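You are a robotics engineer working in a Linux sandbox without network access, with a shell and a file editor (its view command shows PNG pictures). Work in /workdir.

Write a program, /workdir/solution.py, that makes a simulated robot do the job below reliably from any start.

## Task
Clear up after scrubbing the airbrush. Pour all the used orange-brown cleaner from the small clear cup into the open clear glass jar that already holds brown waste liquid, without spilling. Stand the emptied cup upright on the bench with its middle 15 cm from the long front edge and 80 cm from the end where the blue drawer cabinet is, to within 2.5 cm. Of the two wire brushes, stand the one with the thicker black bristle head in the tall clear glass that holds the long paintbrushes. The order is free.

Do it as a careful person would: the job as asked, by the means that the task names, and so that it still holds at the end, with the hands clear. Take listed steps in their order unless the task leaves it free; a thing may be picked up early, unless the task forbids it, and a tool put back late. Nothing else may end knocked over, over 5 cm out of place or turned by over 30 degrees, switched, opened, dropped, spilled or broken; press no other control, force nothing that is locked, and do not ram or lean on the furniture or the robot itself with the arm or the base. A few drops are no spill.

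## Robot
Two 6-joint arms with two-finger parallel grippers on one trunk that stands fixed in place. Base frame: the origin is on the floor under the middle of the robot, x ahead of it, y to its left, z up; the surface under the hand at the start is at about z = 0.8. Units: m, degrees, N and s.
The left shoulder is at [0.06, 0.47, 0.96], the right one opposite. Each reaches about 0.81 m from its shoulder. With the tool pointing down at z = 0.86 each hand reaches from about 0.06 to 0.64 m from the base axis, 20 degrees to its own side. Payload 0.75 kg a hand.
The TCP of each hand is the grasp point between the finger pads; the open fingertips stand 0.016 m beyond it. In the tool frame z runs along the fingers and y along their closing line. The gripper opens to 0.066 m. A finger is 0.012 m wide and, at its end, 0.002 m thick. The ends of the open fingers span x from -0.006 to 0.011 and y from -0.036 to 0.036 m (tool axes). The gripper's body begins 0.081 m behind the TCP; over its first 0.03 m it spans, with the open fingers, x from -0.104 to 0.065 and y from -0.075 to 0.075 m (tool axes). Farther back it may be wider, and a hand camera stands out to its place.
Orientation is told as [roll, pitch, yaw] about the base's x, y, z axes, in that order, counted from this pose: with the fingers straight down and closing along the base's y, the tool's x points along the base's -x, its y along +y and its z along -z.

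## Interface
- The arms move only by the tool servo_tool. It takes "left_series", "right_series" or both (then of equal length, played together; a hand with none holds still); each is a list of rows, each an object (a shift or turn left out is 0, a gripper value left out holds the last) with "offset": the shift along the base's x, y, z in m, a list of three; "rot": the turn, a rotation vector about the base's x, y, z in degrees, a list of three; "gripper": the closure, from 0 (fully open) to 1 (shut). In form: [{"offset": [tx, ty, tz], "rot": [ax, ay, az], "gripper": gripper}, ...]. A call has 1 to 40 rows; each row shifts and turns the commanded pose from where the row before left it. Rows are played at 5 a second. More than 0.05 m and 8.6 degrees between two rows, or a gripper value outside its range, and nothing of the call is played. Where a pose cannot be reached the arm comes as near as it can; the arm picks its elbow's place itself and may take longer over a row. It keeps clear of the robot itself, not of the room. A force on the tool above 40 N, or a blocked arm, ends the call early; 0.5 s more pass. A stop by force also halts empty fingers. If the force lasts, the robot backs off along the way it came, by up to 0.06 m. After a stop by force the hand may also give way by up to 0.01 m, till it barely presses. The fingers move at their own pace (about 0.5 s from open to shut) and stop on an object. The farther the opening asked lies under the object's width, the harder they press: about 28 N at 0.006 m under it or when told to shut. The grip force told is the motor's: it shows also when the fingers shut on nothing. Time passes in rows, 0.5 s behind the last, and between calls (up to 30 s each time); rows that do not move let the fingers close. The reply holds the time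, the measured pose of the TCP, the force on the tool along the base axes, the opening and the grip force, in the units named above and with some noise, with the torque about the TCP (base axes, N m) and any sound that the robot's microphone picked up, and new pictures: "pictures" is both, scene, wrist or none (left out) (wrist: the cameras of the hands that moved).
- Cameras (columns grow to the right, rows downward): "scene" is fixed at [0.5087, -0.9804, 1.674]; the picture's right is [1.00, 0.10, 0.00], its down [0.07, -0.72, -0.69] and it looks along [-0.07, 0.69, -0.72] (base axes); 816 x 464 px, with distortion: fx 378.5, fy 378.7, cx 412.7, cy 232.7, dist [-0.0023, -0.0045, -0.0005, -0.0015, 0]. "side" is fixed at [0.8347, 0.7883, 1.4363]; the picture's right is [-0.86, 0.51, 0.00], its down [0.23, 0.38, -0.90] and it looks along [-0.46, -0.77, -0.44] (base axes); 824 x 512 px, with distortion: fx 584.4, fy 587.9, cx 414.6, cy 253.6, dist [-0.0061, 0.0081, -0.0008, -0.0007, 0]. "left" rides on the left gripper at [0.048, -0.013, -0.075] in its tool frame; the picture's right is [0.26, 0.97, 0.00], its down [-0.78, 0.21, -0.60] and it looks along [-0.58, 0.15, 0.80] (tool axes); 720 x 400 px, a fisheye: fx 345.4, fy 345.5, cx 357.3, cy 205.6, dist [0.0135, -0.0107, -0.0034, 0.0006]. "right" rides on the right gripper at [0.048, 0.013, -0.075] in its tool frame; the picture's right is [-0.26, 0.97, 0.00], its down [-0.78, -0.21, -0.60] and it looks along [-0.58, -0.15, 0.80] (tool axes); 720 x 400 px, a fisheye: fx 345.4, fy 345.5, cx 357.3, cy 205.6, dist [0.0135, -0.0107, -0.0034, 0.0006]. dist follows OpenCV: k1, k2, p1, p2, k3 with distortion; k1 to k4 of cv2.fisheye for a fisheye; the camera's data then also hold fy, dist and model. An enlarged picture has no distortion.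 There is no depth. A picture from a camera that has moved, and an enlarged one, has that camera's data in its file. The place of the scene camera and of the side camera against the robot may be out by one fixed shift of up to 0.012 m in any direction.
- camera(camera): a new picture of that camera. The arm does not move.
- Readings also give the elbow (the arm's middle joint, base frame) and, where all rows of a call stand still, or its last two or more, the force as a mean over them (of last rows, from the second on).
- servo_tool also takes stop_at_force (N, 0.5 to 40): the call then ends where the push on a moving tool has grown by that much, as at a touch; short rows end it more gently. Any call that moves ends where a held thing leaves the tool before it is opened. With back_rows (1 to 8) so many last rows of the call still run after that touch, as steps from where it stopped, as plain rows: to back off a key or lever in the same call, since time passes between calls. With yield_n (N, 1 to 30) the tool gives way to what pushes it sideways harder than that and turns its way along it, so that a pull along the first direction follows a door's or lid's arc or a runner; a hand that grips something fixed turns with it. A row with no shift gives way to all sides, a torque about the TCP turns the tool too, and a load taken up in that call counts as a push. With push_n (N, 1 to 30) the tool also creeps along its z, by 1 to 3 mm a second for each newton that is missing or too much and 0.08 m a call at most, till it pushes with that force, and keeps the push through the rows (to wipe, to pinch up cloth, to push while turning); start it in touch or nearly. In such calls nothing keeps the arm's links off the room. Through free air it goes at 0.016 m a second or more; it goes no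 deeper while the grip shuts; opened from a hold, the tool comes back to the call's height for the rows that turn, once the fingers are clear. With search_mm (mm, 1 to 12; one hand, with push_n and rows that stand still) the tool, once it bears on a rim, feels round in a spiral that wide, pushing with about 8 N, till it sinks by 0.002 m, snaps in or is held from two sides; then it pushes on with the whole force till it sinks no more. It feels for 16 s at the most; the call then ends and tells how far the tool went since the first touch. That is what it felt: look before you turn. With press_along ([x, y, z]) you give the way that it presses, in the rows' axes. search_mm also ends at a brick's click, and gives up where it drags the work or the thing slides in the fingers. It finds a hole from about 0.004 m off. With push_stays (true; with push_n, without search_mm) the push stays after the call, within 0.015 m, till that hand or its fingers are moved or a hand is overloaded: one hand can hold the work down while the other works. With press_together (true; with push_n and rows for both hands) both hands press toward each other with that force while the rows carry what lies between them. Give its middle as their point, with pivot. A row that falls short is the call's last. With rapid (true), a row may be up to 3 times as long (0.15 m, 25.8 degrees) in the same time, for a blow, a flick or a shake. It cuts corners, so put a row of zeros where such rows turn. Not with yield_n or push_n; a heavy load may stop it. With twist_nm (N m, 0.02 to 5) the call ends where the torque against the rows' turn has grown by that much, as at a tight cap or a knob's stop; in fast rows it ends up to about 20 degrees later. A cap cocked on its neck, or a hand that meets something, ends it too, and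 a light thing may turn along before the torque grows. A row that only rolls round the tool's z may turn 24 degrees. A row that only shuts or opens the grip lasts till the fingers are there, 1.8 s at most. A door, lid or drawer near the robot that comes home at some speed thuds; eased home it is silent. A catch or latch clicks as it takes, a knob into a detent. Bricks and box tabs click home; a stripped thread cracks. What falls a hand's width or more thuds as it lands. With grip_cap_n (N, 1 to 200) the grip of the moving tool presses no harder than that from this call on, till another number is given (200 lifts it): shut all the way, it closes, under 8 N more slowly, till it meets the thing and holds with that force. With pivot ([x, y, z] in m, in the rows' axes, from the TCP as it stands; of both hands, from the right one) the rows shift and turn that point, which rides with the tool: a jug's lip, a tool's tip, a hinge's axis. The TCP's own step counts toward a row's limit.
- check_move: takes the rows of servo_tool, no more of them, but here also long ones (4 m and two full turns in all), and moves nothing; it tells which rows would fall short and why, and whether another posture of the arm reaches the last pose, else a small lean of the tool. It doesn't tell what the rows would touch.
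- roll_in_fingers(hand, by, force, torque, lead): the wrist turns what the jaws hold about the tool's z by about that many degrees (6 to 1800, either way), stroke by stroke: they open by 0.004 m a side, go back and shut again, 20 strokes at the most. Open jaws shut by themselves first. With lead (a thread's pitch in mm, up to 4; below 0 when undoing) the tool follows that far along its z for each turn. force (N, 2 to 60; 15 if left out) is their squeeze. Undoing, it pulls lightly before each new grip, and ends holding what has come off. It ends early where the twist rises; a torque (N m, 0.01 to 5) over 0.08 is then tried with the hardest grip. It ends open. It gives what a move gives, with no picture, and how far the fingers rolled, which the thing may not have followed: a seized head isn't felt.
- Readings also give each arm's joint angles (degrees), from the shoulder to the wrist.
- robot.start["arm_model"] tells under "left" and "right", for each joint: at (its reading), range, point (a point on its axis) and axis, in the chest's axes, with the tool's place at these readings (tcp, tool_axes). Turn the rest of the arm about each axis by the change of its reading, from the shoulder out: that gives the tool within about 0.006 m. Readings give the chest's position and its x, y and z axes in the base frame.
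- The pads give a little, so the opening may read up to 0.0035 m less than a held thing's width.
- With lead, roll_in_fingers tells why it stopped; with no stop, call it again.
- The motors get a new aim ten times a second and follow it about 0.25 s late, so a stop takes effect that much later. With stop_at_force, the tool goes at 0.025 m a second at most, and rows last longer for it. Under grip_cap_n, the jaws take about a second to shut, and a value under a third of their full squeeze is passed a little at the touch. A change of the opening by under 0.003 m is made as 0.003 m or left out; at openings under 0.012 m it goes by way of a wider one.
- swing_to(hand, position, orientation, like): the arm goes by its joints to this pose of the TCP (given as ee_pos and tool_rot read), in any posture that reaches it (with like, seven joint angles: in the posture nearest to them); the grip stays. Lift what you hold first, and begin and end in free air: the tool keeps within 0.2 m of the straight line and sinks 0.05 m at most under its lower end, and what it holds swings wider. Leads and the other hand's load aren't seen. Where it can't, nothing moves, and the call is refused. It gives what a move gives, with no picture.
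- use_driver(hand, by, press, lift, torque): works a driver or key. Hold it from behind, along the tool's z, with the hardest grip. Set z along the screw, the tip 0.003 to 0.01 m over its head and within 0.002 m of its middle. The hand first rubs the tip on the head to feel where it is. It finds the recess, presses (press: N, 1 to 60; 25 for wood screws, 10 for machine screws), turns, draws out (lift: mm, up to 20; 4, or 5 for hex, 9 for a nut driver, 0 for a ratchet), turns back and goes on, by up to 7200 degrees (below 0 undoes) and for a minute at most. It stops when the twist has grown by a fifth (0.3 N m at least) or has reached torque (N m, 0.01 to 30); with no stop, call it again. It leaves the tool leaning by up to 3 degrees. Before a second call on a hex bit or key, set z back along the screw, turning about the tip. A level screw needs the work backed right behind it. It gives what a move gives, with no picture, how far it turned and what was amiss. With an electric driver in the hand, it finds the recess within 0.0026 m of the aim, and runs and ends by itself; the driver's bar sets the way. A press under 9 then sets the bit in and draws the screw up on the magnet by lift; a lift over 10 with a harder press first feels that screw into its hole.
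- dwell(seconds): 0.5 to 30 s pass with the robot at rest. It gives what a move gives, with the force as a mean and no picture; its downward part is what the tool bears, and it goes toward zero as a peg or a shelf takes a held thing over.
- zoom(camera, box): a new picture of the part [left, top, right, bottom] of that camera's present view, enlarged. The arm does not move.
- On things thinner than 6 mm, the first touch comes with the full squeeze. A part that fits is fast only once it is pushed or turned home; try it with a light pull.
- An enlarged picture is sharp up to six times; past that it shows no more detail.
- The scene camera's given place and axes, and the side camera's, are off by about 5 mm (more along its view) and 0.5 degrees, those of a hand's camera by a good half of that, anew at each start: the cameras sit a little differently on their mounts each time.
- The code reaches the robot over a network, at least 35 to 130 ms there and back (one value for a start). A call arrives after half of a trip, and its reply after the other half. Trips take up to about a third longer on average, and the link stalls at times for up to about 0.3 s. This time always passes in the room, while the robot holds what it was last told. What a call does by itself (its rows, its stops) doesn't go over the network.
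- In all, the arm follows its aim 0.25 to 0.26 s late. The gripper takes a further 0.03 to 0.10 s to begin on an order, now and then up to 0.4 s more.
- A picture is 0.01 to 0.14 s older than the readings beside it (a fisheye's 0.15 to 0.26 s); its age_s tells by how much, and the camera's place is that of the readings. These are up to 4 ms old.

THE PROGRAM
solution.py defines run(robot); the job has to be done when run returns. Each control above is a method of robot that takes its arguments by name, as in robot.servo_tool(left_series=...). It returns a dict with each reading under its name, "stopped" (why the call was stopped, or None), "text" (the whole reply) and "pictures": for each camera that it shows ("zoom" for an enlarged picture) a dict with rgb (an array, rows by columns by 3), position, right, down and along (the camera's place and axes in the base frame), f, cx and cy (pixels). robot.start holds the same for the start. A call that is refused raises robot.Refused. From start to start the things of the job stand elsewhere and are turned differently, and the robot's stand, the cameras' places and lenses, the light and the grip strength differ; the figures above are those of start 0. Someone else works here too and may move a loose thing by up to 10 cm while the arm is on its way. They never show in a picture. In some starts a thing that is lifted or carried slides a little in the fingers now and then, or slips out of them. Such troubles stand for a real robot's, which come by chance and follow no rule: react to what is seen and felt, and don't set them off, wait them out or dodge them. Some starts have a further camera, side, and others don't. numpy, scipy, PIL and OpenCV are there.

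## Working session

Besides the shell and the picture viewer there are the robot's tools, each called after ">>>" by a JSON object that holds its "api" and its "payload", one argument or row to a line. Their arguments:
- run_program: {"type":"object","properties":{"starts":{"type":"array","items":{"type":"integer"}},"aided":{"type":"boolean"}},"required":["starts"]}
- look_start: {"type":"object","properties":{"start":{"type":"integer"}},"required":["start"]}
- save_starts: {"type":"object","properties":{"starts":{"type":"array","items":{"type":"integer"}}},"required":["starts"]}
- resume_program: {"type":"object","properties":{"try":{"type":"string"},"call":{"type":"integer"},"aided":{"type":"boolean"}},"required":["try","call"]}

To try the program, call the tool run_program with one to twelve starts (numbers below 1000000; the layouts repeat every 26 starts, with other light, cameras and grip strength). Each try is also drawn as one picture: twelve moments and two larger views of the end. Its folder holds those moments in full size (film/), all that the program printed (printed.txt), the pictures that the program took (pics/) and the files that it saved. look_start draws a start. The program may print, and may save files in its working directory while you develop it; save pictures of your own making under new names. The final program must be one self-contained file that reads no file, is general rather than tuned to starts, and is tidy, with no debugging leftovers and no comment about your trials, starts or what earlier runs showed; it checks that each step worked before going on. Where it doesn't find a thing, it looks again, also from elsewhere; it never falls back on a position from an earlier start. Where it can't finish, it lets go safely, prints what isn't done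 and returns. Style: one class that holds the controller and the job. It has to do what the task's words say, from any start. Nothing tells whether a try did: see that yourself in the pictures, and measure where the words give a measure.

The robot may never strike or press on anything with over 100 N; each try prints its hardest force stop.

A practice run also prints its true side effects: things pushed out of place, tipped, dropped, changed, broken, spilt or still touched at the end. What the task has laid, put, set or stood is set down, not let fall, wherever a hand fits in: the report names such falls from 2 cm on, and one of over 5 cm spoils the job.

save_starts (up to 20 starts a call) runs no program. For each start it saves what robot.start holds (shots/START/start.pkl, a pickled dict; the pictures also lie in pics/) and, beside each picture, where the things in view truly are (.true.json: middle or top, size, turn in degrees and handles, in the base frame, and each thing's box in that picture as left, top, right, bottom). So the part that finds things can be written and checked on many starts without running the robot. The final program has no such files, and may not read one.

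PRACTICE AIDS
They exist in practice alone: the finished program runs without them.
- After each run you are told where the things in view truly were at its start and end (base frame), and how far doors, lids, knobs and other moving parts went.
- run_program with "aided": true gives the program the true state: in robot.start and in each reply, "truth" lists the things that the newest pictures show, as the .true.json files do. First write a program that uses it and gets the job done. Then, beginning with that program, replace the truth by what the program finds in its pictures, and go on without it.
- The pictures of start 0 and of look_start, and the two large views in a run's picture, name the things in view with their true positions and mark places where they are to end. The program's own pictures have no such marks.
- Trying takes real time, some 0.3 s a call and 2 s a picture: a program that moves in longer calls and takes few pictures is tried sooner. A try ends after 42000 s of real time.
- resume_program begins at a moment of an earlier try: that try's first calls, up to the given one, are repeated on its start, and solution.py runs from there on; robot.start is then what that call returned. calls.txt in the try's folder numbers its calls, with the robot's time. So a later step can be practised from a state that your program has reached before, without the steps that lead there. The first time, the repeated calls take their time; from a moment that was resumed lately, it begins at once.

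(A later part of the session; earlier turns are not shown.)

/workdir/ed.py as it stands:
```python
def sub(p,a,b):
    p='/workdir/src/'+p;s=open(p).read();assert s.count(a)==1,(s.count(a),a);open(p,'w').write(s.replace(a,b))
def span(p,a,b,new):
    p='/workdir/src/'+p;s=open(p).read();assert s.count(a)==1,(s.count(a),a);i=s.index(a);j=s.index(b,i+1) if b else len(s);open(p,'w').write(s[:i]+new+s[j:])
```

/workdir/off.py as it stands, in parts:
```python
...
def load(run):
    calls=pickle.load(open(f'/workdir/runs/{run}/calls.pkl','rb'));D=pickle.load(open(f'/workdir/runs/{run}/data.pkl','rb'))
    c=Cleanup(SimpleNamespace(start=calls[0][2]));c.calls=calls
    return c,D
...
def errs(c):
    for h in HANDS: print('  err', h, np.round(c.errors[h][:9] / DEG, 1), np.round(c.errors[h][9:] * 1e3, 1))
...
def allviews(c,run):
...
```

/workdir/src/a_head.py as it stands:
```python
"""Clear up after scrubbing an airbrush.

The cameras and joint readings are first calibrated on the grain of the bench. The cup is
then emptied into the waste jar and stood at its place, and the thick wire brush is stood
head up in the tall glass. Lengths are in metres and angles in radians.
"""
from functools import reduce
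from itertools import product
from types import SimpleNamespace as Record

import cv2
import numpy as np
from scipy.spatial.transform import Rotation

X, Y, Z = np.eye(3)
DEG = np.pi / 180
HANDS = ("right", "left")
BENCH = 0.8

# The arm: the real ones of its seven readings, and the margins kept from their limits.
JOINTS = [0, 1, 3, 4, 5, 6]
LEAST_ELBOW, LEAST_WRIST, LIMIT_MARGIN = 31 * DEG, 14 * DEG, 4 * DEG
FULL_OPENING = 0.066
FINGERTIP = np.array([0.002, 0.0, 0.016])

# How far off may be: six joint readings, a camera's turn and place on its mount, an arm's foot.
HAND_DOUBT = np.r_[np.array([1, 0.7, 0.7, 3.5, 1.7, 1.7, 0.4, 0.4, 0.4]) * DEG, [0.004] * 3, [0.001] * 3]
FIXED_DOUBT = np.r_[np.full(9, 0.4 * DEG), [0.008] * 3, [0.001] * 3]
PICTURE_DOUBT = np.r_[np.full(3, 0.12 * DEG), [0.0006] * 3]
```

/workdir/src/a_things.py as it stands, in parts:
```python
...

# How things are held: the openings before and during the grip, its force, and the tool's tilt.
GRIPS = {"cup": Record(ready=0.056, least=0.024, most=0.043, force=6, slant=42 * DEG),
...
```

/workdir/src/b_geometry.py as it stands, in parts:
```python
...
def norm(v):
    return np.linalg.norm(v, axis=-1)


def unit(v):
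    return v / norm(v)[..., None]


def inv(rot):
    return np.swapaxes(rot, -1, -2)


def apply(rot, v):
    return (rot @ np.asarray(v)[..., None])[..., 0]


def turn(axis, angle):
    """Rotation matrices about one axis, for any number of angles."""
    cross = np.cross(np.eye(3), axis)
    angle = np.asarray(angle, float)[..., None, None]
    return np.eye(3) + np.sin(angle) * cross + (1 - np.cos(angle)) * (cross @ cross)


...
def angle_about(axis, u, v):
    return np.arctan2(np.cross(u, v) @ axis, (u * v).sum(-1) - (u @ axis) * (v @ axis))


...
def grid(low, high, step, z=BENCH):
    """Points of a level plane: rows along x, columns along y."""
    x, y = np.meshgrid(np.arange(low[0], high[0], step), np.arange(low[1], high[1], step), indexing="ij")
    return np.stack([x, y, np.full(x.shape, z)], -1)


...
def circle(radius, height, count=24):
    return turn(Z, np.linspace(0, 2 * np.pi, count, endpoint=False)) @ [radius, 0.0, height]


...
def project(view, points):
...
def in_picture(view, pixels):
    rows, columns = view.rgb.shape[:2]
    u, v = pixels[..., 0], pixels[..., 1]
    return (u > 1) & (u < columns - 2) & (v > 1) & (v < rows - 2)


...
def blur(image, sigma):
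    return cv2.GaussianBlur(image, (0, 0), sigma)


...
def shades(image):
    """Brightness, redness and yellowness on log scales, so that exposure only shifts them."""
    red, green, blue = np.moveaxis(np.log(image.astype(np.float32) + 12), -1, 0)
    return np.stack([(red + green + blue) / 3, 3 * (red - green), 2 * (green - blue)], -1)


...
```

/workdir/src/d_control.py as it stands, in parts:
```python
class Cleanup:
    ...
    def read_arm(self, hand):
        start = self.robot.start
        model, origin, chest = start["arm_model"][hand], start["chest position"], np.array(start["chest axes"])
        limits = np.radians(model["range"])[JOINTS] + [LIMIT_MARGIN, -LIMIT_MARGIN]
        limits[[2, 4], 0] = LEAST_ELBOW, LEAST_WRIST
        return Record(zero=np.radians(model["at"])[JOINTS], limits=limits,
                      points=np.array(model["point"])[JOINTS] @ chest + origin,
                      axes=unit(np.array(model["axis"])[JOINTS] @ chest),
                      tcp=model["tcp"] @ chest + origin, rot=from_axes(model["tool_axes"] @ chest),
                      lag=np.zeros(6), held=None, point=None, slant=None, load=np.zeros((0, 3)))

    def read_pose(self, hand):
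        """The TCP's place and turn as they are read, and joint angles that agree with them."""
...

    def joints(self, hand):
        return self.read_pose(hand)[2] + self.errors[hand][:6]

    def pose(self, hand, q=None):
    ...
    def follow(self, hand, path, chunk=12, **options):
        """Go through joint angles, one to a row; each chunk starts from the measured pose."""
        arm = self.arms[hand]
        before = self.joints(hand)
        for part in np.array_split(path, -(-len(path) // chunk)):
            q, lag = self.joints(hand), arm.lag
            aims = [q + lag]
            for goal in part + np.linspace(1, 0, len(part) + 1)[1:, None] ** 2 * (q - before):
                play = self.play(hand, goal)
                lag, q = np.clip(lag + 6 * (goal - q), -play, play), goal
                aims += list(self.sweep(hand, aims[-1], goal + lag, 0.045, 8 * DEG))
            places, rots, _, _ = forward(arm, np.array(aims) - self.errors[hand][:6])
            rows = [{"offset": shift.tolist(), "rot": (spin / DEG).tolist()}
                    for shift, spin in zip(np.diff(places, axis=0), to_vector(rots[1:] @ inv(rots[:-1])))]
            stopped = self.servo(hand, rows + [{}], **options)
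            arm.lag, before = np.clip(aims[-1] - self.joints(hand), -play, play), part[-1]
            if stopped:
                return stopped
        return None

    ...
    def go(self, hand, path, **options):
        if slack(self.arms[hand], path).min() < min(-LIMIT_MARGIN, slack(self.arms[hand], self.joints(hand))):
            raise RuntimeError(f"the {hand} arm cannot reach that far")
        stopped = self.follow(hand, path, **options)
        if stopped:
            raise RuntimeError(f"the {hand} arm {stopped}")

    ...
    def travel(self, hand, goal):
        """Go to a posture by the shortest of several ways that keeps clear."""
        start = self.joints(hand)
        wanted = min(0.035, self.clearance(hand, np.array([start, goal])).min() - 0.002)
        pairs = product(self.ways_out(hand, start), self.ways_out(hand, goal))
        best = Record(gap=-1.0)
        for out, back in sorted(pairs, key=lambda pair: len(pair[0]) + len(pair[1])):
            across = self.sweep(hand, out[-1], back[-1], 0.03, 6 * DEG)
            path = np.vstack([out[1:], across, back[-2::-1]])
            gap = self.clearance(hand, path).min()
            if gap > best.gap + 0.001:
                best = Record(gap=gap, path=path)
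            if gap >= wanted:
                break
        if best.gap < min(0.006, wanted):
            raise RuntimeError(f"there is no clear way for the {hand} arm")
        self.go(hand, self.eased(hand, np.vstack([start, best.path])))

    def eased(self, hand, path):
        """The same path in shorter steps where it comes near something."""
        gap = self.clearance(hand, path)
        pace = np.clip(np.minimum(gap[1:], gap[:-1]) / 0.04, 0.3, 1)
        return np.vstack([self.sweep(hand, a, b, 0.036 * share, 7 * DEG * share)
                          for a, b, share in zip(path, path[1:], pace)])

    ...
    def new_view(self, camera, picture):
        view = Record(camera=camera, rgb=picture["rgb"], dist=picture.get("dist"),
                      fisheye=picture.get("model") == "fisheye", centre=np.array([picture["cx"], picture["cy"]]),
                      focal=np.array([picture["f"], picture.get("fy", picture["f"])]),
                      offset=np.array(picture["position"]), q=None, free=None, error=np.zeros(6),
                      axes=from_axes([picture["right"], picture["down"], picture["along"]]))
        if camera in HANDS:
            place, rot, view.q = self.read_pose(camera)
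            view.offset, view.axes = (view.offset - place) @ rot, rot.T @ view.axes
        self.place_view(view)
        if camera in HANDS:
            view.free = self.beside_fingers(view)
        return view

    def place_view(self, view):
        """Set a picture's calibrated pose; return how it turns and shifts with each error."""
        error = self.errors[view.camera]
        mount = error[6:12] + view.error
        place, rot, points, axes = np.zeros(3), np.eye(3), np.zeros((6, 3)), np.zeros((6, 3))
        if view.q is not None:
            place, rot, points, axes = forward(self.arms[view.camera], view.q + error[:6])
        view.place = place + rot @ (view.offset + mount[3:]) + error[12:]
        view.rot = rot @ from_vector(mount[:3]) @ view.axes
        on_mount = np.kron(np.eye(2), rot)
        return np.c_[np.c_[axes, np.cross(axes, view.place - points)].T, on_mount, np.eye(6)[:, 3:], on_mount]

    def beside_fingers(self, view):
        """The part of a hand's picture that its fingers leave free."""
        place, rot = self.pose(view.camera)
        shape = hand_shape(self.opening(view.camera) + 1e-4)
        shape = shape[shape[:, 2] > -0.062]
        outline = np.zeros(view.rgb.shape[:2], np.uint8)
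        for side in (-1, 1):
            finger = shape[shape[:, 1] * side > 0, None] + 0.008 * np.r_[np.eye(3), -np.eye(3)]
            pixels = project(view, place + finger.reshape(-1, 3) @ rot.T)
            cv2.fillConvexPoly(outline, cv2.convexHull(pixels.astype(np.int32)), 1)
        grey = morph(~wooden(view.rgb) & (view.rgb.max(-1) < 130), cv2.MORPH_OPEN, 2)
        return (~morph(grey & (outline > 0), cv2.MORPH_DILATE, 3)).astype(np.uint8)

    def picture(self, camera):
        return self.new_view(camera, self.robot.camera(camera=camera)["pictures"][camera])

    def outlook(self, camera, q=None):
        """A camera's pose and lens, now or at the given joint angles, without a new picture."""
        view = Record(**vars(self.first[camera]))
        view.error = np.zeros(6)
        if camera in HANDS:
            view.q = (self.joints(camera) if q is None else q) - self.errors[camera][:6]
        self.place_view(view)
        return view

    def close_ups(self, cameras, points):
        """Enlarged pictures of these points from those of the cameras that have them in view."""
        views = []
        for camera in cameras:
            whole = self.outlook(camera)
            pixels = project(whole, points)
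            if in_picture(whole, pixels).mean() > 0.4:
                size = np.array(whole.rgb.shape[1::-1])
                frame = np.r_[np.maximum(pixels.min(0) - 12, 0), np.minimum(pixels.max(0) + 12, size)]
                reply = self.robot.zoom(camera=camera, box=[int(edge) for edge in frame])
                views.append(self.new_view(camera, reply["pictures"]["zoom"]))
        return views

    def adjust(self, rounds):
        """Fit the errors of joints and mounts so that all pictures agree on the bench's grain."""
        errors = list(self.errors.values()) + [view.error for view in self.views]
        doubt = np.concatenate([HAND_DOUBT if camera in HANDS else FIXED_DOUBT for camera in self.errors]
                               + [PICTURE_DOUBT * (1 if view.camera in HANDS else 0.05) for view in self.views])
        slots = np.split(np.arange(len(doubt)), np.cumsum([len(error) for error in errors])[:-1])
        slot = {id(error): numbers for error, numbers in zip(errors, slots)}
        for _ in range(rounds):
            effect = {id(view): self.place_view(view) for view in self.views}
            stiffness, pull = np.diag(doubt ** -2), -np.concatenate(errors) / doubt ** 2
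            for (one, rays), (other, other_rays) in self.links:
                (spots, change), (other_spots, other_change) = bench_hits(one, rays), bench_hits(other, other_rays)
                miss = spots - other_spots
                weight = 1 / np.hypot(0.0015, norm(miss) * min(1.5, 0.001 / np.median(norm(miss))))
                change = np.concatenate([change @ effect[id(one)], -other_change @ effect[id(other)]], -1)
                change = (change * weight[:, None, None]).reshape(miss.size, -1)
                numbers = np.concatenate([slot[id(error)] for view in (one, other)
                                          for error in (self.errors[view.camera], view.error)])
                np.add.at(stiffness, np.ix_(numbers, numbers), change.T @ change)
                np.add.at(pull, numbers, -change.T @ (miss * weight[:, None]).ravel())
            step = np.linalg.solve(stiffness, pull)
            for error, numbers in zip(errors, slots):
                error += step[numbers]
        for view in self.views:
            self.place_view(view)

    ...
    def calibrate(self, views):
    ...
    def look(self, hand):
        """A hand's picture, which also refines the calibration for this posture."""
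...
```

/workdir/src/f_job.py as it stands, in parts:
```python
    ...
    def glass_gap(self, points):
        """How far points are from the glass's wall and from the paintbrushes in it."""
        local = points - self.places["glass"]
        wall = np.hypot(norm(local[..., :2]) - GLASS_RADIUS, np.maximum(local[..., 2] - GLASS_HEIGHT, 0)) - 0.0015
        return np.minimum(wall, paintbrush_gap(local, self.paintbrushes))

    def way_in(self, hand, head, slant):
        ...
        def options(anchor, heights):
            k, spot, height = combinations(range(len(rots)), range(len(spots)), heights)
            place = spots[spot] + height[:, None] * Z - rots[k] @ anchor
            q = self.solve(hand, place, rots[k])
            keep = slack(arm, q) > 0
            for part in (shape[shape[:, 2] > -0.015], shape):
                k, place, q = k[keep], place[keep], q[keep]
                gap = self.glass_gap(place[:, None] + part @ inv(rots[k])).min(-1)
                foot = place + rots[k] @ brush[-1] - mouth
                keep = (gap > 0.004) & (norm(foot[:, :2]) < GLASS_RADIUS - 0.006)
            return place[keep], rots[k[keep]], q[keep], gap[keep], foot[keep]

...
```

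```bash
cd /workdir
python3 - <<'EOF'
from ed import *
sub('a_head.py',"PICTURE_DOUBT = np.r_[np.full(3, 0.12 * DEG), [0.0006] * 3]","POSTURE_DOUBT = np.array([0.15, 0.2, 0.25, 0.3, 0.25, 0.25]) * DEG")
sub('d_control.py',"lag=np.zeros(6), held=None","lag=np.zeros(6), drift=np.zeros(6), held=None")
sub('d_control.py','''    def joints(self, hand):
        return self.read_pose(hand)[2] + self.errors[hand][:6]
''','''    def offsets(self, hand):
        """What the joint readings are off by: always, and in the posture of the last look."""
        return self.errors[hand][:6] + self.arms[hand].drift

    def joints(self, hand):
        return self.read_pose(hand)[2] + self.offsets(hand)
''')
sub('d_control.py',"np.array(aims) - self.errors[hand][:6]","np.array(aims) - self.offsets(hand)")
sub('d_control.py','''        self.go(hand, self.eased(hand, np.vstack([start, best.path])))''','''        self.arms[hand].drift = np.zeros(6)
        self.go(hand, self.eased(hand, np.vstack([start, best.path])))''')
sub('d_control.py','''            view.offset, view.axes = (view.offset - place) @ rot, rot.T @ view.axes
''','''            view.offset, view.axes = (view.offset - place) @ rot, rot.T @ view.axes
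            view.error += self.arms[camera].drift
''')
sub('d_control.py',"mount = error[6:12] + view.error","mount = error[6:12]")
sub('d_control.py',"view.q + error[:6])","view.q + error[:6] + view.error)")
span('d_control.py',"        on_mount = np.kron","    def beside_fingers",'''        by_joints = np.c_[axes, np.cross(axes, view.place - points)].T
        return np.c_[by_joints, np.kron(np.eye(2), rot), np.eye(6)[:, 3:], by_joints]

''')
span('d_control.py',"    def outlook(","    def close_ups",'''    def outlook(self, camera):
        """A camera's present pose and lens, without a new picture."""
        view = Record(**vars(self.first[camera]))
        if camera in HANDS:
            view.q, view.error = self.read_pose(camera)[2], self.arms[camera].drift
        self.place_view(view)
        return view

''')
sub('d_control.py',"+ [PICTURE_DOUBT * (1 if view.camera in HANDS else 0.05) for view in self.views])","+ [POSTURE_DOUBT] * len(self.views))")
sub('f_job.py','''            for part in (shape[shape[:, 2] > -0.015], shape):
                k, place, q = k[keep], place[keep], q[keep]
                gap = self.glass_gap(place[:, None] + part @ inv(rots[k])).min(-1)
''','''            gap = np.ones(len(q))
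            for part in np.array_split(shape[np.argsort(-shape[:, 2])], 16):
                k, place, q = k[keep], place[keep], q[keep]
                gap = np.minimum(gap[keep], self.glass_gap(place[:, None] + part @ inv(rots[k])).min(-1))
''')
sub('a_things.py','''# How things are held''','''# The lines that show of the round things: rings as (radius, height), walls as two such pairs.
PROFILES = {"cup": Record(rings=[(0.014, 0.0005), (0.0197, 0.0305), (0.019, 0.0316)],
                          walls=[(0.014, 0.001, 0.0183, 0.03)]),
            "jar": Record(rings=[(0.0355, 0.003), (0.0345, 0.014), (0.03, 0.094)],
                          walls=[(0.036, 0.006, 0.036, 0.04), (0.036, 0.043, 0.036, 0.075)]),
            "glass": Record(rings=[(0.03, 0.001), (0.028, 0.013), (0.0305, 0.149), (0.0295, 0.1495)],
                            walls=[(0.03, 0.003, 0.0305, 0.07), (0.0305, 0.08, 0.031, 0.147)])}

# How things are held''')
EOF
cat > src/c_shapes.py <<'EOF'

# ---------------------------------------------------------------- shapes in pictures

def sample(view, image, points, pixels=None):
    """An image's values where a picture shows these points, and whether it does; the image may be scaled."""
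    pixels = project(view, points) if pixels is None else pixels
    seen = in_picture(view, pixels)
    u, v = np.moveaxis(pixels * seen[..., None] + 0.5, -1, 0)
    if view.free is not None:
        seen &= view.free[v.astype(int), u.astype(int)] > 0
    rows, columns = np.divide(image.shape[:2], view.rgb.shape[:2])
    return image[(v * rows).astype(int), (u * columns).astype(int)], seen


def rescaled(view, point, detail):
    """The picture with pixels no finer than this length at a point, and their true length."""
    length = norm(point - view.place) / view.focal[0]
    factor = min(1, length / detail)
    return cv2.resize(view.rgb, None, fx=factor, fy=factor, interpolation=cv2.INTER_AREA), length / factor


def edges(view, point, detail):
    """How clearly, and which way, a line runs through each pixel, as a vector of the doubled angle."""
    tones = blur(shades(rescaled(view, point, detail)[0]), 0.6)
    across, down = cv2.Sobel(tones, -1, 1, 0) / 8, cv2.Sobel(tones, -1, 0, 1) / 8
    tensor = blur(np.stack([across ** 2 - down ** 2, 2 * across * down, across ** 2 + down ** 2], -1).sum(2), 0.7)
    return tensor[..., :2] / (tensor[..., 2:] + 0.025 ** 2)


def outline(profile, eye, count):
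    """Points on a round thing's rings and sides, for each of these eyes, and the line's way at each."""
    ring = np.vstack([circle(*ring, 2 * count) for ring in profile.rings])
    points, ways = [ring + 0 * eye[:, None]], [unit(np.cross(Z, ring)) + 0 * eye[:, None]]
    for (low, bottom, high, top), side in product(profile.walls, (-1, 1)):
        flare = (high - low) / (top - bottom)
        graze = np.arccos(np.clip((low + flare * (eye[:, 2] - bottom)) / norm(eye[:, :2]), -1, 1))
        out = (turn(Z, angle_about(Z, X, eye) + side * graze) @ X)[:, None]
        points.append(out * np.linspace(low, high, count)[:, None] + np.linspace(bottom, top, count)[:, None] * Z)
        ways.append(np.repeat(flare * out + Z, count, 1))
    return np.concatenate(points, 1), np.concatenate(ways, 1)


def outline_fit(views, profile, feet, detail, rots=np.eye(3), count=16):
    """How well a round thing's lines, at each of these poses, lie on lines of the pictures."""
    rots = np.broadcast_to(rots, (len(feet), 3, 3))
    total, shown = np.zeros((2, len(views), len(feet)))
    for number, view in enumerate(views):
        lines = edges(view, feet.mean(0), detail)
        for part in np.array_split(np.arange(len(feet)), len(feet) // 1000 + 1):
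            points, ways = outline(profile, apply(inv(rots[part]), view.place - feet[part]), count)
            points = feet[part, None] + points @ inv(rots[part])
            pixels = project(view, points)
            u, v = np.moveaxis(project(view, points + 0.001 * ways @ inv(rots[part])) - pixels, -1, 0)
            line, seen = sample(view, lines, points, pixels)
            agree = (line[..., 0] * (v * v - u * u) - 2 * line[..., 1] * u * v) / (u * u + v * v + 1e-9)
            total[number, part], shown[number, part] = (agree * seen).mean(-1), seen.mean(-1)
    return total, shown


def peaks(points, score, apart, most):
    """The numbers of the best points that lie this far from each other."""
    score, found = score.copy(), []
    while len(found) < most and np.isfinite(score.max()):
        found.append(score.argmax())
        score[norm(points - points[found[-1]]) < apart] = -np.inf
    return found


def around(point, reach, step):
    return grid(point - reach, point + reach + step / 2, step, point[2]).reshape(-1, 3)


EOF
cat > t10.py <<'EOF'
from off import *
import sys
for run in sys.argv[1:]:
    c,D=load(run);V=allviews(c,run);W=V[14:16]+[c.first[h] for h in HANDS]+V[:14];c.calibrate(W);errs(c);T=D[0]['truth']
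    for v in V: c.place_view(v)
    c.found={}
    for n in PROFILES:
        t=time.time();G=grid((.22,-.55),(.78,.4),.005).reshape(-1,3);a,b=outline_fit(W,PROFILES[n],G,.002,count=6);S=a.sum(0)/(b.sum(0)+1);o='';best=(0,)
        for k in peaks(G,S,.03,4):
            g=around(G[k],.005,.001);a,b=outline_fit(W,PROFILES[n],g,.0008);s=a.sum(0)/(b.sum(0)+1);j=s.argmax();best=max(best,(s[j],tuple(g[j])))
            o+=f' | {((g[j]-T[n]["centre"])[:2]*1e3).round()} {S[k]:.2f} {s[j]:.2f}'
        print(run[4:],n,o,round(time.time()-t,1));c.found[n]=np.array(best[1])
    for d in D: d['views']=[v for v in V if d['call']-len(d['views'])<v.call<=d['call']] if d['tag']!='survey' else W
    c.calls=c.grains=c.links=None;pickle.dump((c,D),open(f'runs/{run}/off.pkl','wb'))
EOF
python3 t10.py 008_start2 008_start3 > v/o1.txt & python3 t10.py 008_start6 008_start20; wait; cat v/o1.txt
```

```text
  err right [ 2.2  0.3  0.1 -5.5 -1.2  4.8 -0.1  0.   0.3] [ 0.1  0.6 -0.6 -0.7  3.4  0.8]
  err left [ 1.1 -0.2  0.2 -4.7  0.8  0.3 -0.2  0.1 -0. ] [-2.9 -0.3  0.2  0.4 -3.4  0.8]
start6 cup  | [2. 4.] 0.43 0.46 | [110. -90.] 0.18 0.22 | [-236.  321.] 0.16 0.17 | [-235.  200.] 0.15 0.16 4.5
start6 jar  | [3. 2.] 0.49 0.52 | [  76. -112.] 0.23 0.25 | [ 39. 446.] 0.20 0.19 | [278. 460.] 0.18 0.18 5.2
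start6 glass  | [0. 5.] 0.25 0.29 | [  21. -411.] 0.25 0.24 | [-36. -47.] 0.17 0.16 | [52. 33.] 0.16 0.15 5.8
  err right [-1.  -0.2  0.4  2.5  0.6  1.5 -0.   0.   0.1] [-0.1  1.3 -4.4  0.4 -0.5 -0.4]
  err left [ 0.2 -0.1 -0.1 -0.3  0.6 -3.2  0.2  0.1  0.2] [ 0.4  1.9  0.2 -0.3  0.5 -0.5]
start20 cup  | [-3.  0.] 0.42 0.45 | [144. 346.] 0.28 0.30 | [116. 233.] 0.25 0.21 | [138.  78.] 0.22 0.24 4.9
start20 jar  | [-3.  0.] 0.47 0.48 | [ 314. -308.] 0.35 0.33 | [  88. -334.] 0.32 0.29 | [307. 231.] 0.19 0.19 5.9
start20 glass  | [-2.  0.] 0.35 0.35 | [ 366. -517.] 0.21 0.20 | [ 135. -532.] 0.20 0.19 | [  45. -202.] 0.19 0.18 6.4
  err right [-0.6  0.2  0.2  4.9 -2.2 -2.2 -0.3 -0.3 -0.2] [  0.7   4.6 -10.8  -1.3  -0.6  -0.5]
  err left [ 0.4  0.2 -0.4 -3.6  2.7  1.7 -0.3 -0.  -0.1] [-1.6  3.2  4.   0.8  0.2 -0.5]
start2 cup  | [ 0. 13.] 0.41 0.45 | [115. 248.] 0.23 0.20 | [109. -80.] 0.19 0.22 | [-222.  113.] 0.19 0.16 4.5
start2 jar  | [ 3. 11.] 0.52 0.56 | [ 101. -233.] 0.29 0.27 | [-32. 228.] 0.17 0.16 | [-184.  313.] 0.17 0.17 5.2
start2 glass  | [-2.  9.] 0.34 0.36 | [ 113. -280.] 0.24 0.24 | [ 215. -520.] 0.18 0.19 | [-151. -490.] 0.16 0.15 6.0
  err right [-0.9 -0.1 -0.2  2.4  0.4 -0.3  0.2  0.2 -0. ] [ 0.5 -1.1 -1.8  0.4  0.4 -0. ]
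  err left [ 1.3  0.   0.  -3.3 -0.4 -0.6 -0.4  0.   0. ] [-4.   0.7 -0.6 -0.4 -0.5 -0. ]
start3 cup  | [0. 1.] 0.43 0.45 | [108. -95.] 0.19 0.22 | [118. 235.] 0.16 0.22 | [   7. -126.] 0.16 0.18 4.6
start3 jar  | [0. 2.] 0.40 0.43 | [  96. -102.] 0.28 0.28 | [ 69. 682.] 0.23 0.23 | [ 63. 603.] 0.19 0.18 5.5
start3 glass  | [1. 3.] 0.28 0.30 | [  92. -691.] 0.22 0.20 | [71. 95.] 0.20 0.20 | [  -8. -581.] 0.20 0.19 6.2
```

```bash
cd /workdir && ls && cat build.sh && cat src/a_head.py src/a_things.py src/b_geometry.py src/c_shapes.py
```

```text
__pycache__
build.sh
dev0.py
ed.py
exp1.py
exp2.py
exp3.py
exp4.py
exp5.py
exp6.py
fake.py
geo.py
kin.py
lib0.py
mont.py
off.py
pics
reg.py
runs
shots
sim.py
solution.py
src
start0
summ.py
t1.py
t10.py
t2.py
t3.py
t4.py
t5.py
t6.py
t7.py
t8.py
t9.py
v
#!/bin/bash
cd /workdir; cat src/*.py > solution.py; if [ -n "$1" ]; then cat dev0.py "$@" >> solution.py; fi; python3 -m py_compile solution.py
"""Clear up after scrubbing an airbrush.

The cameras and joint readings are first calibrated on the grain of the bench. The cup is
then emptied into the waste jar and stood at its place, and the thick wire brush is stood
head up in the tall glass. Lengths are in metres and angles in radians.
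"""
from functools import reduce
from itertools import product
from types import SimpleNamespace as Record

import cv2
import numpy as np
from scipy.spatial.transform import Rotation

X, Y, Z = np.eye(3)
DEG = np.pi / 180
HANDS = ("right", "left")
BENCH = 0.8

# The arm: the real ones of its seven readings, and the margins kept from their limits.
JOINTS = [0, 1, 3, 4, 5, 6]
LEAST_ELBOW, LEAST_WRIST, LIMIT_MARGIN = 31 * DEG, 14 * DEG, 4 * DEG
FULL_OPENING = 0.066
FINGERTIP = np.array([0.002, 0.0, 0.016])

# How far off may be: six joint readings, a camera's turn and place on its mount, an arm's foot.
HAND_DOUBT = np.r_[np.array([1, 0.7, 0.7, 3.5, 1.7, 1.7, 0.4, 0.4, 0.4]) * DEG, [0.004] * 3, [0.001] * 3]
FIXED_DOUBT = np.r_[np.full(9, 0.4 * DEG), [0.008] * 3, [0.001] * 3]
POSTURE_DOUBT = np.array([0.15, 0.2, 0.25, 0.3, 0.25, 0.25]) * DEG


# Postures to look from: metres ahead of the shoulder, inward and over the bench; heading and tilt.
SURVEY = [(0.33, 0.28, 0.32, 20, -8), (0.38, 0.22, 0.31, 100, 0), (0.38, 0.14, 0.31, 165, -10),
          (0.34, 0.24, 0.31, -75, 10), (0.30, -0.16, 0.32, -45, -5), (0.22, 0.30, 0.32, 25, 25)]
HEADINGS = np.arange(-180, 180, 10) * DEG
SIGHT = 20 * DEG

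# The cup's place: from the front edge, and from the cabinet's end, which is on the robot's right.
FROM_FRONT, FROM_END, PLACE_TOLERANCE = 0.15, 0.80, 0.018

# Outlines to keep clear of, as (radius, height), and the height of the odds and ends that lie about.
OUTLINES = {"cup": (0.02, 0.032), "jar": (0.037, 0.096), "glass": (0.033, 0.15), "brush": (0.012, 0.008)}
LOW_THINGS = 0.03
CUP_HEIGHT, CUP_RADIUS, JAR_HEIGHT, GLASS_HEIGHT, GLASS_RADIUS = 0.031, 0.0195, 0.095, 0.15, 0.0295
HEAD_LENGTH, HEAD_RADIUS, BRUSH_LENGTH, PAINTBRUSH_HEIGHT = 0.025, 0.004, 0.098, 0.242

# The lines that show of the round things: rings as (radius, height), walls as two such pairs.
PROFILES = {"cup": Record(rings=[(0.014, 0.0005), (0.0197, 0.0305), (0.019, 0.0316)],
                          walls=[(0.014, 0.001, 0.0183, 0.03)]),
            "jar": Record(rings=[(0.0355, 0.003), (0.0345, 0.014), (0.03, 0.094)],
                          walls=[(0.036, 0.006, 0.036, 0.04), (0.036, 0.043, 0.036, 0.075)]),
            "glass": Record(rings=[(0.03, 0.001), (0.028, 0.013), (0.0305, 0.149), (0.0295, 0.1495)],
                            walls=[(0.03, 0.003, 0.0305, 0.07), (0.0305, 0.08, 0.031, 0.147)])}

# How things are held: the openings before and during the grip, its force, and the tool's tilt.
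GRIPS = {"cup": Record(ready=0.056, least=0.024, most=0.043, force=6, slant=42 * DEG),
         "brush": Record(ready=0.0135, least=0.004, most=0.0115, force=12, slant=45 * DEG)}
CUP_RIM = np.array([0.001, 0.0, 0.003])


# ---------------------------------------------------------------- geometry

def norm(v):
    return np.linalg.norm(v, axis=-1)


def unit(v):
    return v / norm(v)[..., None]


def inv(rot):
    return np.swapaxes(rot, -1, -2)


def apply(rot, v):
    return (rot @ np.asarray(v)[..., None])[..., 0]


def turn(axis, angle):
    """Rotation matrices about one axis, for any number of angles."""
    cross = np.cross(np.eye(3), axis)
    angle = np.asarray(angle, float)[..., None, None]
    return np.eye(3) + np.sin(angle) * cross + (1 - np.cos(angle)) * (cross @ cross)


def from_vector(v):
    return Rotation.from_rotvec(v).as_matrix()


def to_vector(rot):
    return Rotation.from_matrix(rot).as_rotvec()


def from_axes(axes):
    return Rotation.from_matrix(np.array(axes).T).as_matrix()


def angle_about(axis, u, v):
    return np.arctan2(np.cross(u, v) @ axis, (u * v).sum(-1) - (u @ axis) * (v @ axis))


def aim(heading, tilt=0.0, lean=0.0):
    """A tool that points down, then tilts toward its heading and leans to the left of it."""
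    return turn(Z, heading) @ turn(X, lean) @ turn(-Y, tilt) @ np.diag([-1.0, 1.0, -1.0])


def combinations(*values):
    return [v.ravel() for v in np.meshgrid(*values, indexing="ij")]


def box(xs, ys, zs, step):
    return np.transpose(combinations(*[np.linspace(a, b, int((b - a) / step) + 2) for a, b in (xs, ys, zs)]))


def grid(low, high, step, z=BENCH):
    """Points of a level plane: rows along x, columns along y."""
    x, y = np.meshgrid(np.arange(low[0], high[0], step), np.arange(low[1], high[1], step), indexing="ij")
    return np.stack([x, y, np.full(x.shape, z)], -1)


def hand_shape(opening):
    """Points on the fingers, rail, camera, housing and wrist, in the tool's frame."""
    back, corner, side = combinations(np.linspace(0, 0.076, 16), range(4), [-1, 1])
    front, rear = np.minimum(0.006 + 0.3 * back, 0.026), -np.minimum(0.006 + 0.38 * back, 0.03)
    thick = np.minimum(0.002 + 0.46 * back, 0.028)
    fingers = FINGERTIP + np.c_[np.choose(corner, [rear, front, front, front - 0.012]),
                                side * (opening / 2 + np.choose(corner, [np.minimum(thick, 0.01), 0, thick, thick])), -back]
    return np.vstack([fingers,
                      box((-0.028, 0.028), (-0.077, 0.077), (-0.108, -0.065), 0.022),
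                      box((0.04, 0.067), (-0.025, 0.025), (-0.093, -0.067), 0.02),
                      box((-0.112, -0.03), (-0.025, 0.025), (-0.145, -0.088), 0.03),
                      box((-0.03, 0.03), (-0.03, 0.03), (-0.23, -0.11), 0.04)])


def forward(arm, q):
    """The TCP's place and turn at these joint angles, and each joint's point and axis."""
    rot, shift, points, axes = np.eye(3), np.zeros(3), [], []
    for point, axis, angle in zip(arm.points, arm.axes, np.moveaxis(q - arm.zero, -1, 0)):
        points.append(rot @ point + shift)
        axes.append(rot @ axis)
        step = turn(axis, angle)
        shift, rot = shift + apply(rot, point - step @ point), rot @ step
    return rot @ arm.tcp + shift, rot @ arm.rot, points, axes


def inverse(arm, place, rot):
    """Joint angles for TCP poses, with the elbow up and the wrist bent forward."""
    axes, (shoulder, elbow, wrist) = arm.axes, arm.points[[1, 2, 4]]
    upper, fore, across, along = elbow - shoulder, wrist - elbow, arm.rot[:, 0], arm.rot[:, 2]
    rest = rot @ arm.rot.T
    reach = place + rest @ (wrist - arm.tcp) - shoulder
    waist = angle_about(axes[0], wrist - shoulder, reach)
    reach = apply(turn(axes[0], -waist), reach)
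    cosine = (norm(reach) ** 2 - upper @ upper - fore @ fore) / (2 * norm(upper) * norm(fore))
    bend = np.arccos(np.clip(cosine, -1, 1)) - angle_about(axes[2], upper, fore)
    lift = angle_about(axes[1], upper + turn(axes[2], bend) @ fore, reach)
    rest = inv(turn(axes[0], waist) @ turn(axes[1], lift + bend)) @ rest
    pitch = np.arccos(np.clip(rest @ along @ unit(fore), -1, 1)) - angle_about(axes[4], fore, along)
    twist = angle_about(axes[3], turn(axes[4], pitch) @ along, rest @ along)
    roll = angle_about(axes[5], across, inv(turn(axes[3], twist) @ turn(axes[4], pitch)) @ rest @ across)
    q = arm.zero + np.stack([waist, lift, bend, twist, pitch, roll], -1)
    return (q + np.pi) % (2 * np.pi) - np.pi


def slack(arm, q):
    """How far the nearest joint is from a limit; below zero where a pose is out of reach."""
    return np.minimum(q - arm.limits[:, 0], arm.limits[:, 1] - q).min(-1)


def passable(arm, path, margin=0.0):
    """Whether paths of joint angles stay within reach and are free of jumps."""
    return (slack(arm, path).min(-1) > margin) & (np.abs(np.diff(path, axis=-2)).max((-1, -2)) < 20 * DEG)


def choose(trouble, merit, *conditions):
    """The number of the best option that meets all conditions."""
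    allowed = np.all(conditions, 0)
    if not allowed.any():
        raise RuntimeError(trouble)
    return np.argmax(np.where(allowed, merit, -np.inf))


def stand_off(place, rot, distance):
    """A place on the way to a grip: a little above it and this far back along the fingers."""
    return place + 0.013 * Z - distance * rot[..., 2]


def circle(radius, height, count=24):
    return turn(Z, np.linspace(0, 2 * np.pi, count, endpoint=False)) @ [radius, 0.0, height]


def brush_shape(head, handle):
    """Points along a brush, from its tip to its foot, given the middle of its head and its handle's way."""
    return head + (np.linspace(0, BRUSH_LENGTH, 15)[:, None] - HEAD_LENGTH / 2) * handle


def paintbrush_radius(height):
    """How far from the glass's axis a paintbrush is that leans on the rim."""
    return 0.024 + 0.115 * (height - GLASS_HEIGHT)


def paintbrush_gap(points, sides):
    """How far points, counted from the glass's foot, are from paintbrushes that lean to these sides."""
    level = np.clip(points[..., 2], 0, PAINTBRUSH_HEIGHT)
    reach = paintbrush_radius(level)
    toward = reduce(np.maximum, (points @ side for side in sides))
    return np.sqrt(np.abs(norm(points - level[..., None] * Z) ** 2 + reach * (reach - 2 * toward))) - 0.004


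# ---------------------------------------------------------------- pictures

def project(view, points):
    local = (points - view.place) @ view.rot
    k = view.dist
    if view.fisheye:
        radius = np.hypot(local[..., 0], local[..., 1]) + 1e-12
        angle = np.minimum(np.arctan2(radius, local[..., 2]), 1.5)
        s = angle * angle
        flat = local[..., :2] * (angle * (1 + s * (k[0] + s * (k[1] + s * (k[2] + s * k[3])))) / radius)[..., None]
    else:
        flat = np.clip(local[..., :2] / np.maximum(local[..., 2:], 1e-4), -9, 9)
        if k is not None:
            s = np.minimum((flat ** 2).sum(-1, keepdims=True), 2)
            skew = np.array([k[3], k[2]])
            flat = flat * (1 + s * (k[0] + s * k[1]) + 2 * (flat @ skew)[..., None]) + s * skew
    return (flat * view.focal + view.centre).astype(np.float32)


def in_picture(view, pixels):
    rows, columns = view.rgb.shape[:2]
    u, v = pixels[..., 0], pixels[..., 1]
    return (u > 1) & (u < columns - 2) & (v > 1) & (v < rows - 2)


def flatten(view, plane):
    """The picture drawn on a grid of points, and which of them it shows."""
    pixels = project(view, plane)
    seen = in_picture(view, pixels)
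    image = cv2.remap(view.rgb, pixels, None, cv2.INTER_LINEAR, borderMode=cv2.BORDER_REPLICATE)
    shrink = norm(plane[1, 0] - plane[0, 0]) * view.focal[0] / norm(plane - view.place)
    for factor in (2, 4, 8):
        coarse = seen & (shrink > 0.75 * factor)
        if coarse.any():
            image[coarse] = cv2.remap(blur(view.rgb, 0.4 * factor), pixels, None, cv2.INTER_LINEAR)[coarse]
    if view.free is not None:
        seen &= cv2.remap(view.free, pixels, None, cv2.INTER_NEAREST) > 0
    return image, seen


def blur(image, sigma):
    return cv2.GaussianBlur(image, (0, 0), sigma)


def morph(mask, operation, radius):
    disc = cv2.getStructuringElement(cv2.MORPH_ELLIPSE, (2 * round(radius) + 1,) * 2)
    return cv2.morphologyEx(mask.astype(np.uint8), operation, disc) > 0


def shades(image):
    """Brightness, redness and yellowness on log scales, so that exposure only shifts them."""
    red, green, blue = np.moveaxis(np.log(image.astype(np.float32) + 12), -1, 0)
    return np.stack([(red + green + blue) / 3, 3 * (red - green), 2 * (green - blue)], -1)


def wooden(image):
    red, green, blue = np.moveaxis(image.astype(np.float32), -1, 0)
    return (red > 75) & (red > 1.45 * blue) & (red > 1.08 * green) & (red < 1.75 * green) & (green > 1.12 * blue)


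def grain(view, plane):
    """The fine pattern of the bench's top as this picture shows it."""
    step = norm(plane[1, 0] - plane[0, 0])
    image, seen = flatten(view, plane)
    sharp = norm(plane - view.place) ** 2 < 0.007 * view.focal[0] * (view.place[2] - BENCH)
    mask = morph(wooden(image) & seen, cv2.MORPH_CLOSE, 0.008 / step) & seen & sharp
    mask = morph(mask, cv2.MORPH_ERODE, 0.003 / step).astype(np.float32)
    tones = shades(image) * mask[..., None]
    fine, broad = [blur(tones, sigma) / (blur(mask, sigma)[..., None] + 1e-4) for sigma in (1.1, 5)]
    return Record(pattern=np.tanh((fine - broad) / 0.06) * mask[..., None], mask=mask,
                  view=view, place=view.place, rot=view.rot)


def match_grain(one, other, plane, reach, half=14):
    """Rays of two pictures that meet on the same spots of the bench, or None."""
    step, size = norm(plane[1, 0] - plane[0, 0]), 2 * half + 1
    reach = round(reach / step)
    usable = (cv2.blur(one.mask, (size, size)) > 0.85) & (cv2.blur(other.mask, (size, size)) > 0.6)
    usable = usable[half:-half, half:-half]
    stride = max(8, round(np.sqrt(usable.sum() / 120)))
    padded = cv2.copyMakeBorder(other.pattern, reach, reach, reach, reach, cv2.BORDER_CONSTANT)
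    pairs = []
    for i, j in np.argwhere(usable[::stride, ::stride]) * stride:
        fit = cv2.matchTemplate(padded[i:i + size + 2 * reach, j:j + size + 2 * reach],
                                one.pattern[i:i + size, j:j + size], cv2.TM_CCORR_NORMED)
        _, best, _, (b, a) = cv2.minMaxLoc(fit)
        if best < 0.55 or not (0 < a < 2 * reach and 0 < b < 2 * reach):
            continue
        near = fit[a - 1:a + 2, b - 1:b + 2]
        skew = (near[0, 2] + near[2, 0] - near[2, 2] - near[0, 0]) / 4
        bend = np.array([[2 * best - near[2, 1] - near[0, 1], skew], [skew, 2 * best - near[1, 2] - near[1, 0]]])
        if np.linalg.eigvalsh(bend)[0] > 0.008:
            rest = np.linalg.solve(bend, [near[2, 1] - near[0, 1], near[1, 2] - near[1, 0]]) / 2
            spot = plane[i + half, j + half]
            pairs.append((spot, spot + np.r_[np.array([a, b]) - reach + np.clip(rest, -1, 1), 0] * step))
    if len(pairs) < 12:
        return None
    pairs = np.array(pairs)
    _, agree = cv2.findHomography(pairs[:, 0, :2], pairs[:, 1, :2], cv2.RANSAC, 1.3 * step)
    if agree is None or agree.sum() < max(12, 0.4 * len(pairs)):
        return None
    pairs = pairs[agree.ravel() > 0]
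    return [(side.view, (pairs[:, k] - side.place) @ side.rot) for k, side in enumerate((one, other))]


def bench_hits(view, rays):
    """Where rays meet the bench, and how that changes as the camera turns and shifts."""
    rays = rays @ view.rot.T
    reach = rays * (BENCH - view.place[2]) / rays[:, 2:]
    slide = np.eye(3)[:2] - (rays[:, :2] / rays[:, 2:])[..., None] * Z
    return (view.place + reach)[:, :2], np.concatenate([np.cross(reach[:, None], slide), slide], -1)



# ---------------------------------------------------------------- shapes in pictures

def sample(view, image, points, pixels=None):
    """An image's values where a picture shows these points, and whether it does; the image may be scaled."""
    pixels = project(view, points) if pixels is None else pixels
    seen = in_picture(view, pixels)
    u, v = np.moveaxis(pixels * seen[..., None] + 0.5, -1, 0)
    if view.free is not None:
        seen &= view.free[v.astype(int), u.astype(int)] > 0
    rows, columns = np.divide(image.shape[:2], view.rgb.shape[:2])
    return image[(v * rows).astype(int), (u * columns).astype(int)], seen


def rescaled(view, point, detail):
    """The picture with pixels no finer than this length at a point, and their true length."""
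    length = norm(point - view.place) / view.focal[0]
    factor = min(1, length / detail)
    return cv2.resize(view.rgb, None, fx=factor, fy=factor, interpolation=cv2.INTER_AREA), length / factor


def edges(view, point, detail):
    """How clearly, and which way, a line runs through each pixel, as a vector of the doubled angle."""
    tones = blur(shades(rescaled(view, point, detail)[0]), 0.6)
    across, down = cv2.Sobel(tones, -1, 1, 0) / 8, cv2.Sobel(tones, -1, 0, 1) / 8
    tensor = blur(np.stack([across ** 2 - down ** 2, 2 * across * down, across ** 2 + down ** 2], -1).sum(2), 0.7)
    return tensor[..., :2] / (tensor[..., 2:] + 0.025 ** 2)


def outline(profile, eye, count):
    """Points on a round thing's rings and sides, for each of these eyes, and the line's way at each."""
    ring = np.vstack([circle(*ring, 2 * count) for ring in profile.rings])
    points, ways = [ring + 0 * eye[:, None]], [unit(np.cross(Z, ring)) + 0 * eye[:, None]]
    for (low, bottom, high, top), side in product(profile.walls, (-1, 1)):
        flare = (high - low) / (top - bottom)
        graze = np.arccos(np.clip((low + flare * (eye[:, 2] - bottom)) / norm(eye[:, :2]), -1, 1))
        out = (turn(Z, angle_about(Z, X, eye) + side * graze) @ X)[:, None]
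        points.append(out * np.linspace(low, high, count)[:, None] + np.linspace(bottom, top, count)[:, None] * Z)
        ways.append(np.repeat(flare * out + Z, count, 1))
    return np.concatenate(points, 1), np.concatenate(ways, 1)


def outline_fit(views, profile, feet, detail, rots=np.eye(3), count=16):
    """How well a round thing's lines, at each of these poses, lie on lines of the pictures."""
    rots = np.broadcast_to(rots, (len(feet), 3, 3))
    total, shown = np.zeros((2, len(views), len(feet)))
    for number, view in enumerate(views):
        lines = edges(view, feet.mean(0), detail)
        for part in np.array_split(np.arange(len(feet)), len(feet) // 1000 + 1):
            points, ways = outline(profile, apply(inv(rots[part]), view.place - feet[part]), count)
            points = feet[part, None] + points @ inv(rots[part])
            pixels = project(view, points)
            u, v = np.moveaxis(project(view, points + 0.001 * ways @ inv(rots[part])) - pixels, -1, 0)
            line, seen = sample(view, lines, points, pixels)
            agree = (line[..., 0] * (v * v - u * u) - 2 * line[..., 1] * u * v) / (u * u + v * v + 1e-9)
            total[number, part], shown[number, part] = (agree * seen).mean(-1), seen.mean(-1)
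    return total, shown


def peaks(points, score, apart, most):
    """The numbers of the best points that lie this far from each other."""
    score, found = score.copy(), []
    while len(found) < most and np.isfinite(score.max()):
        found.append(score.argmax())
        score[norm(points - points[found[-1]]) < apart] = -np.inf
    return found


def around(point, reach, step):
    return grid(point - reach, point + reach + step / 2, step, point[2]).reshape(-1, 3)
```

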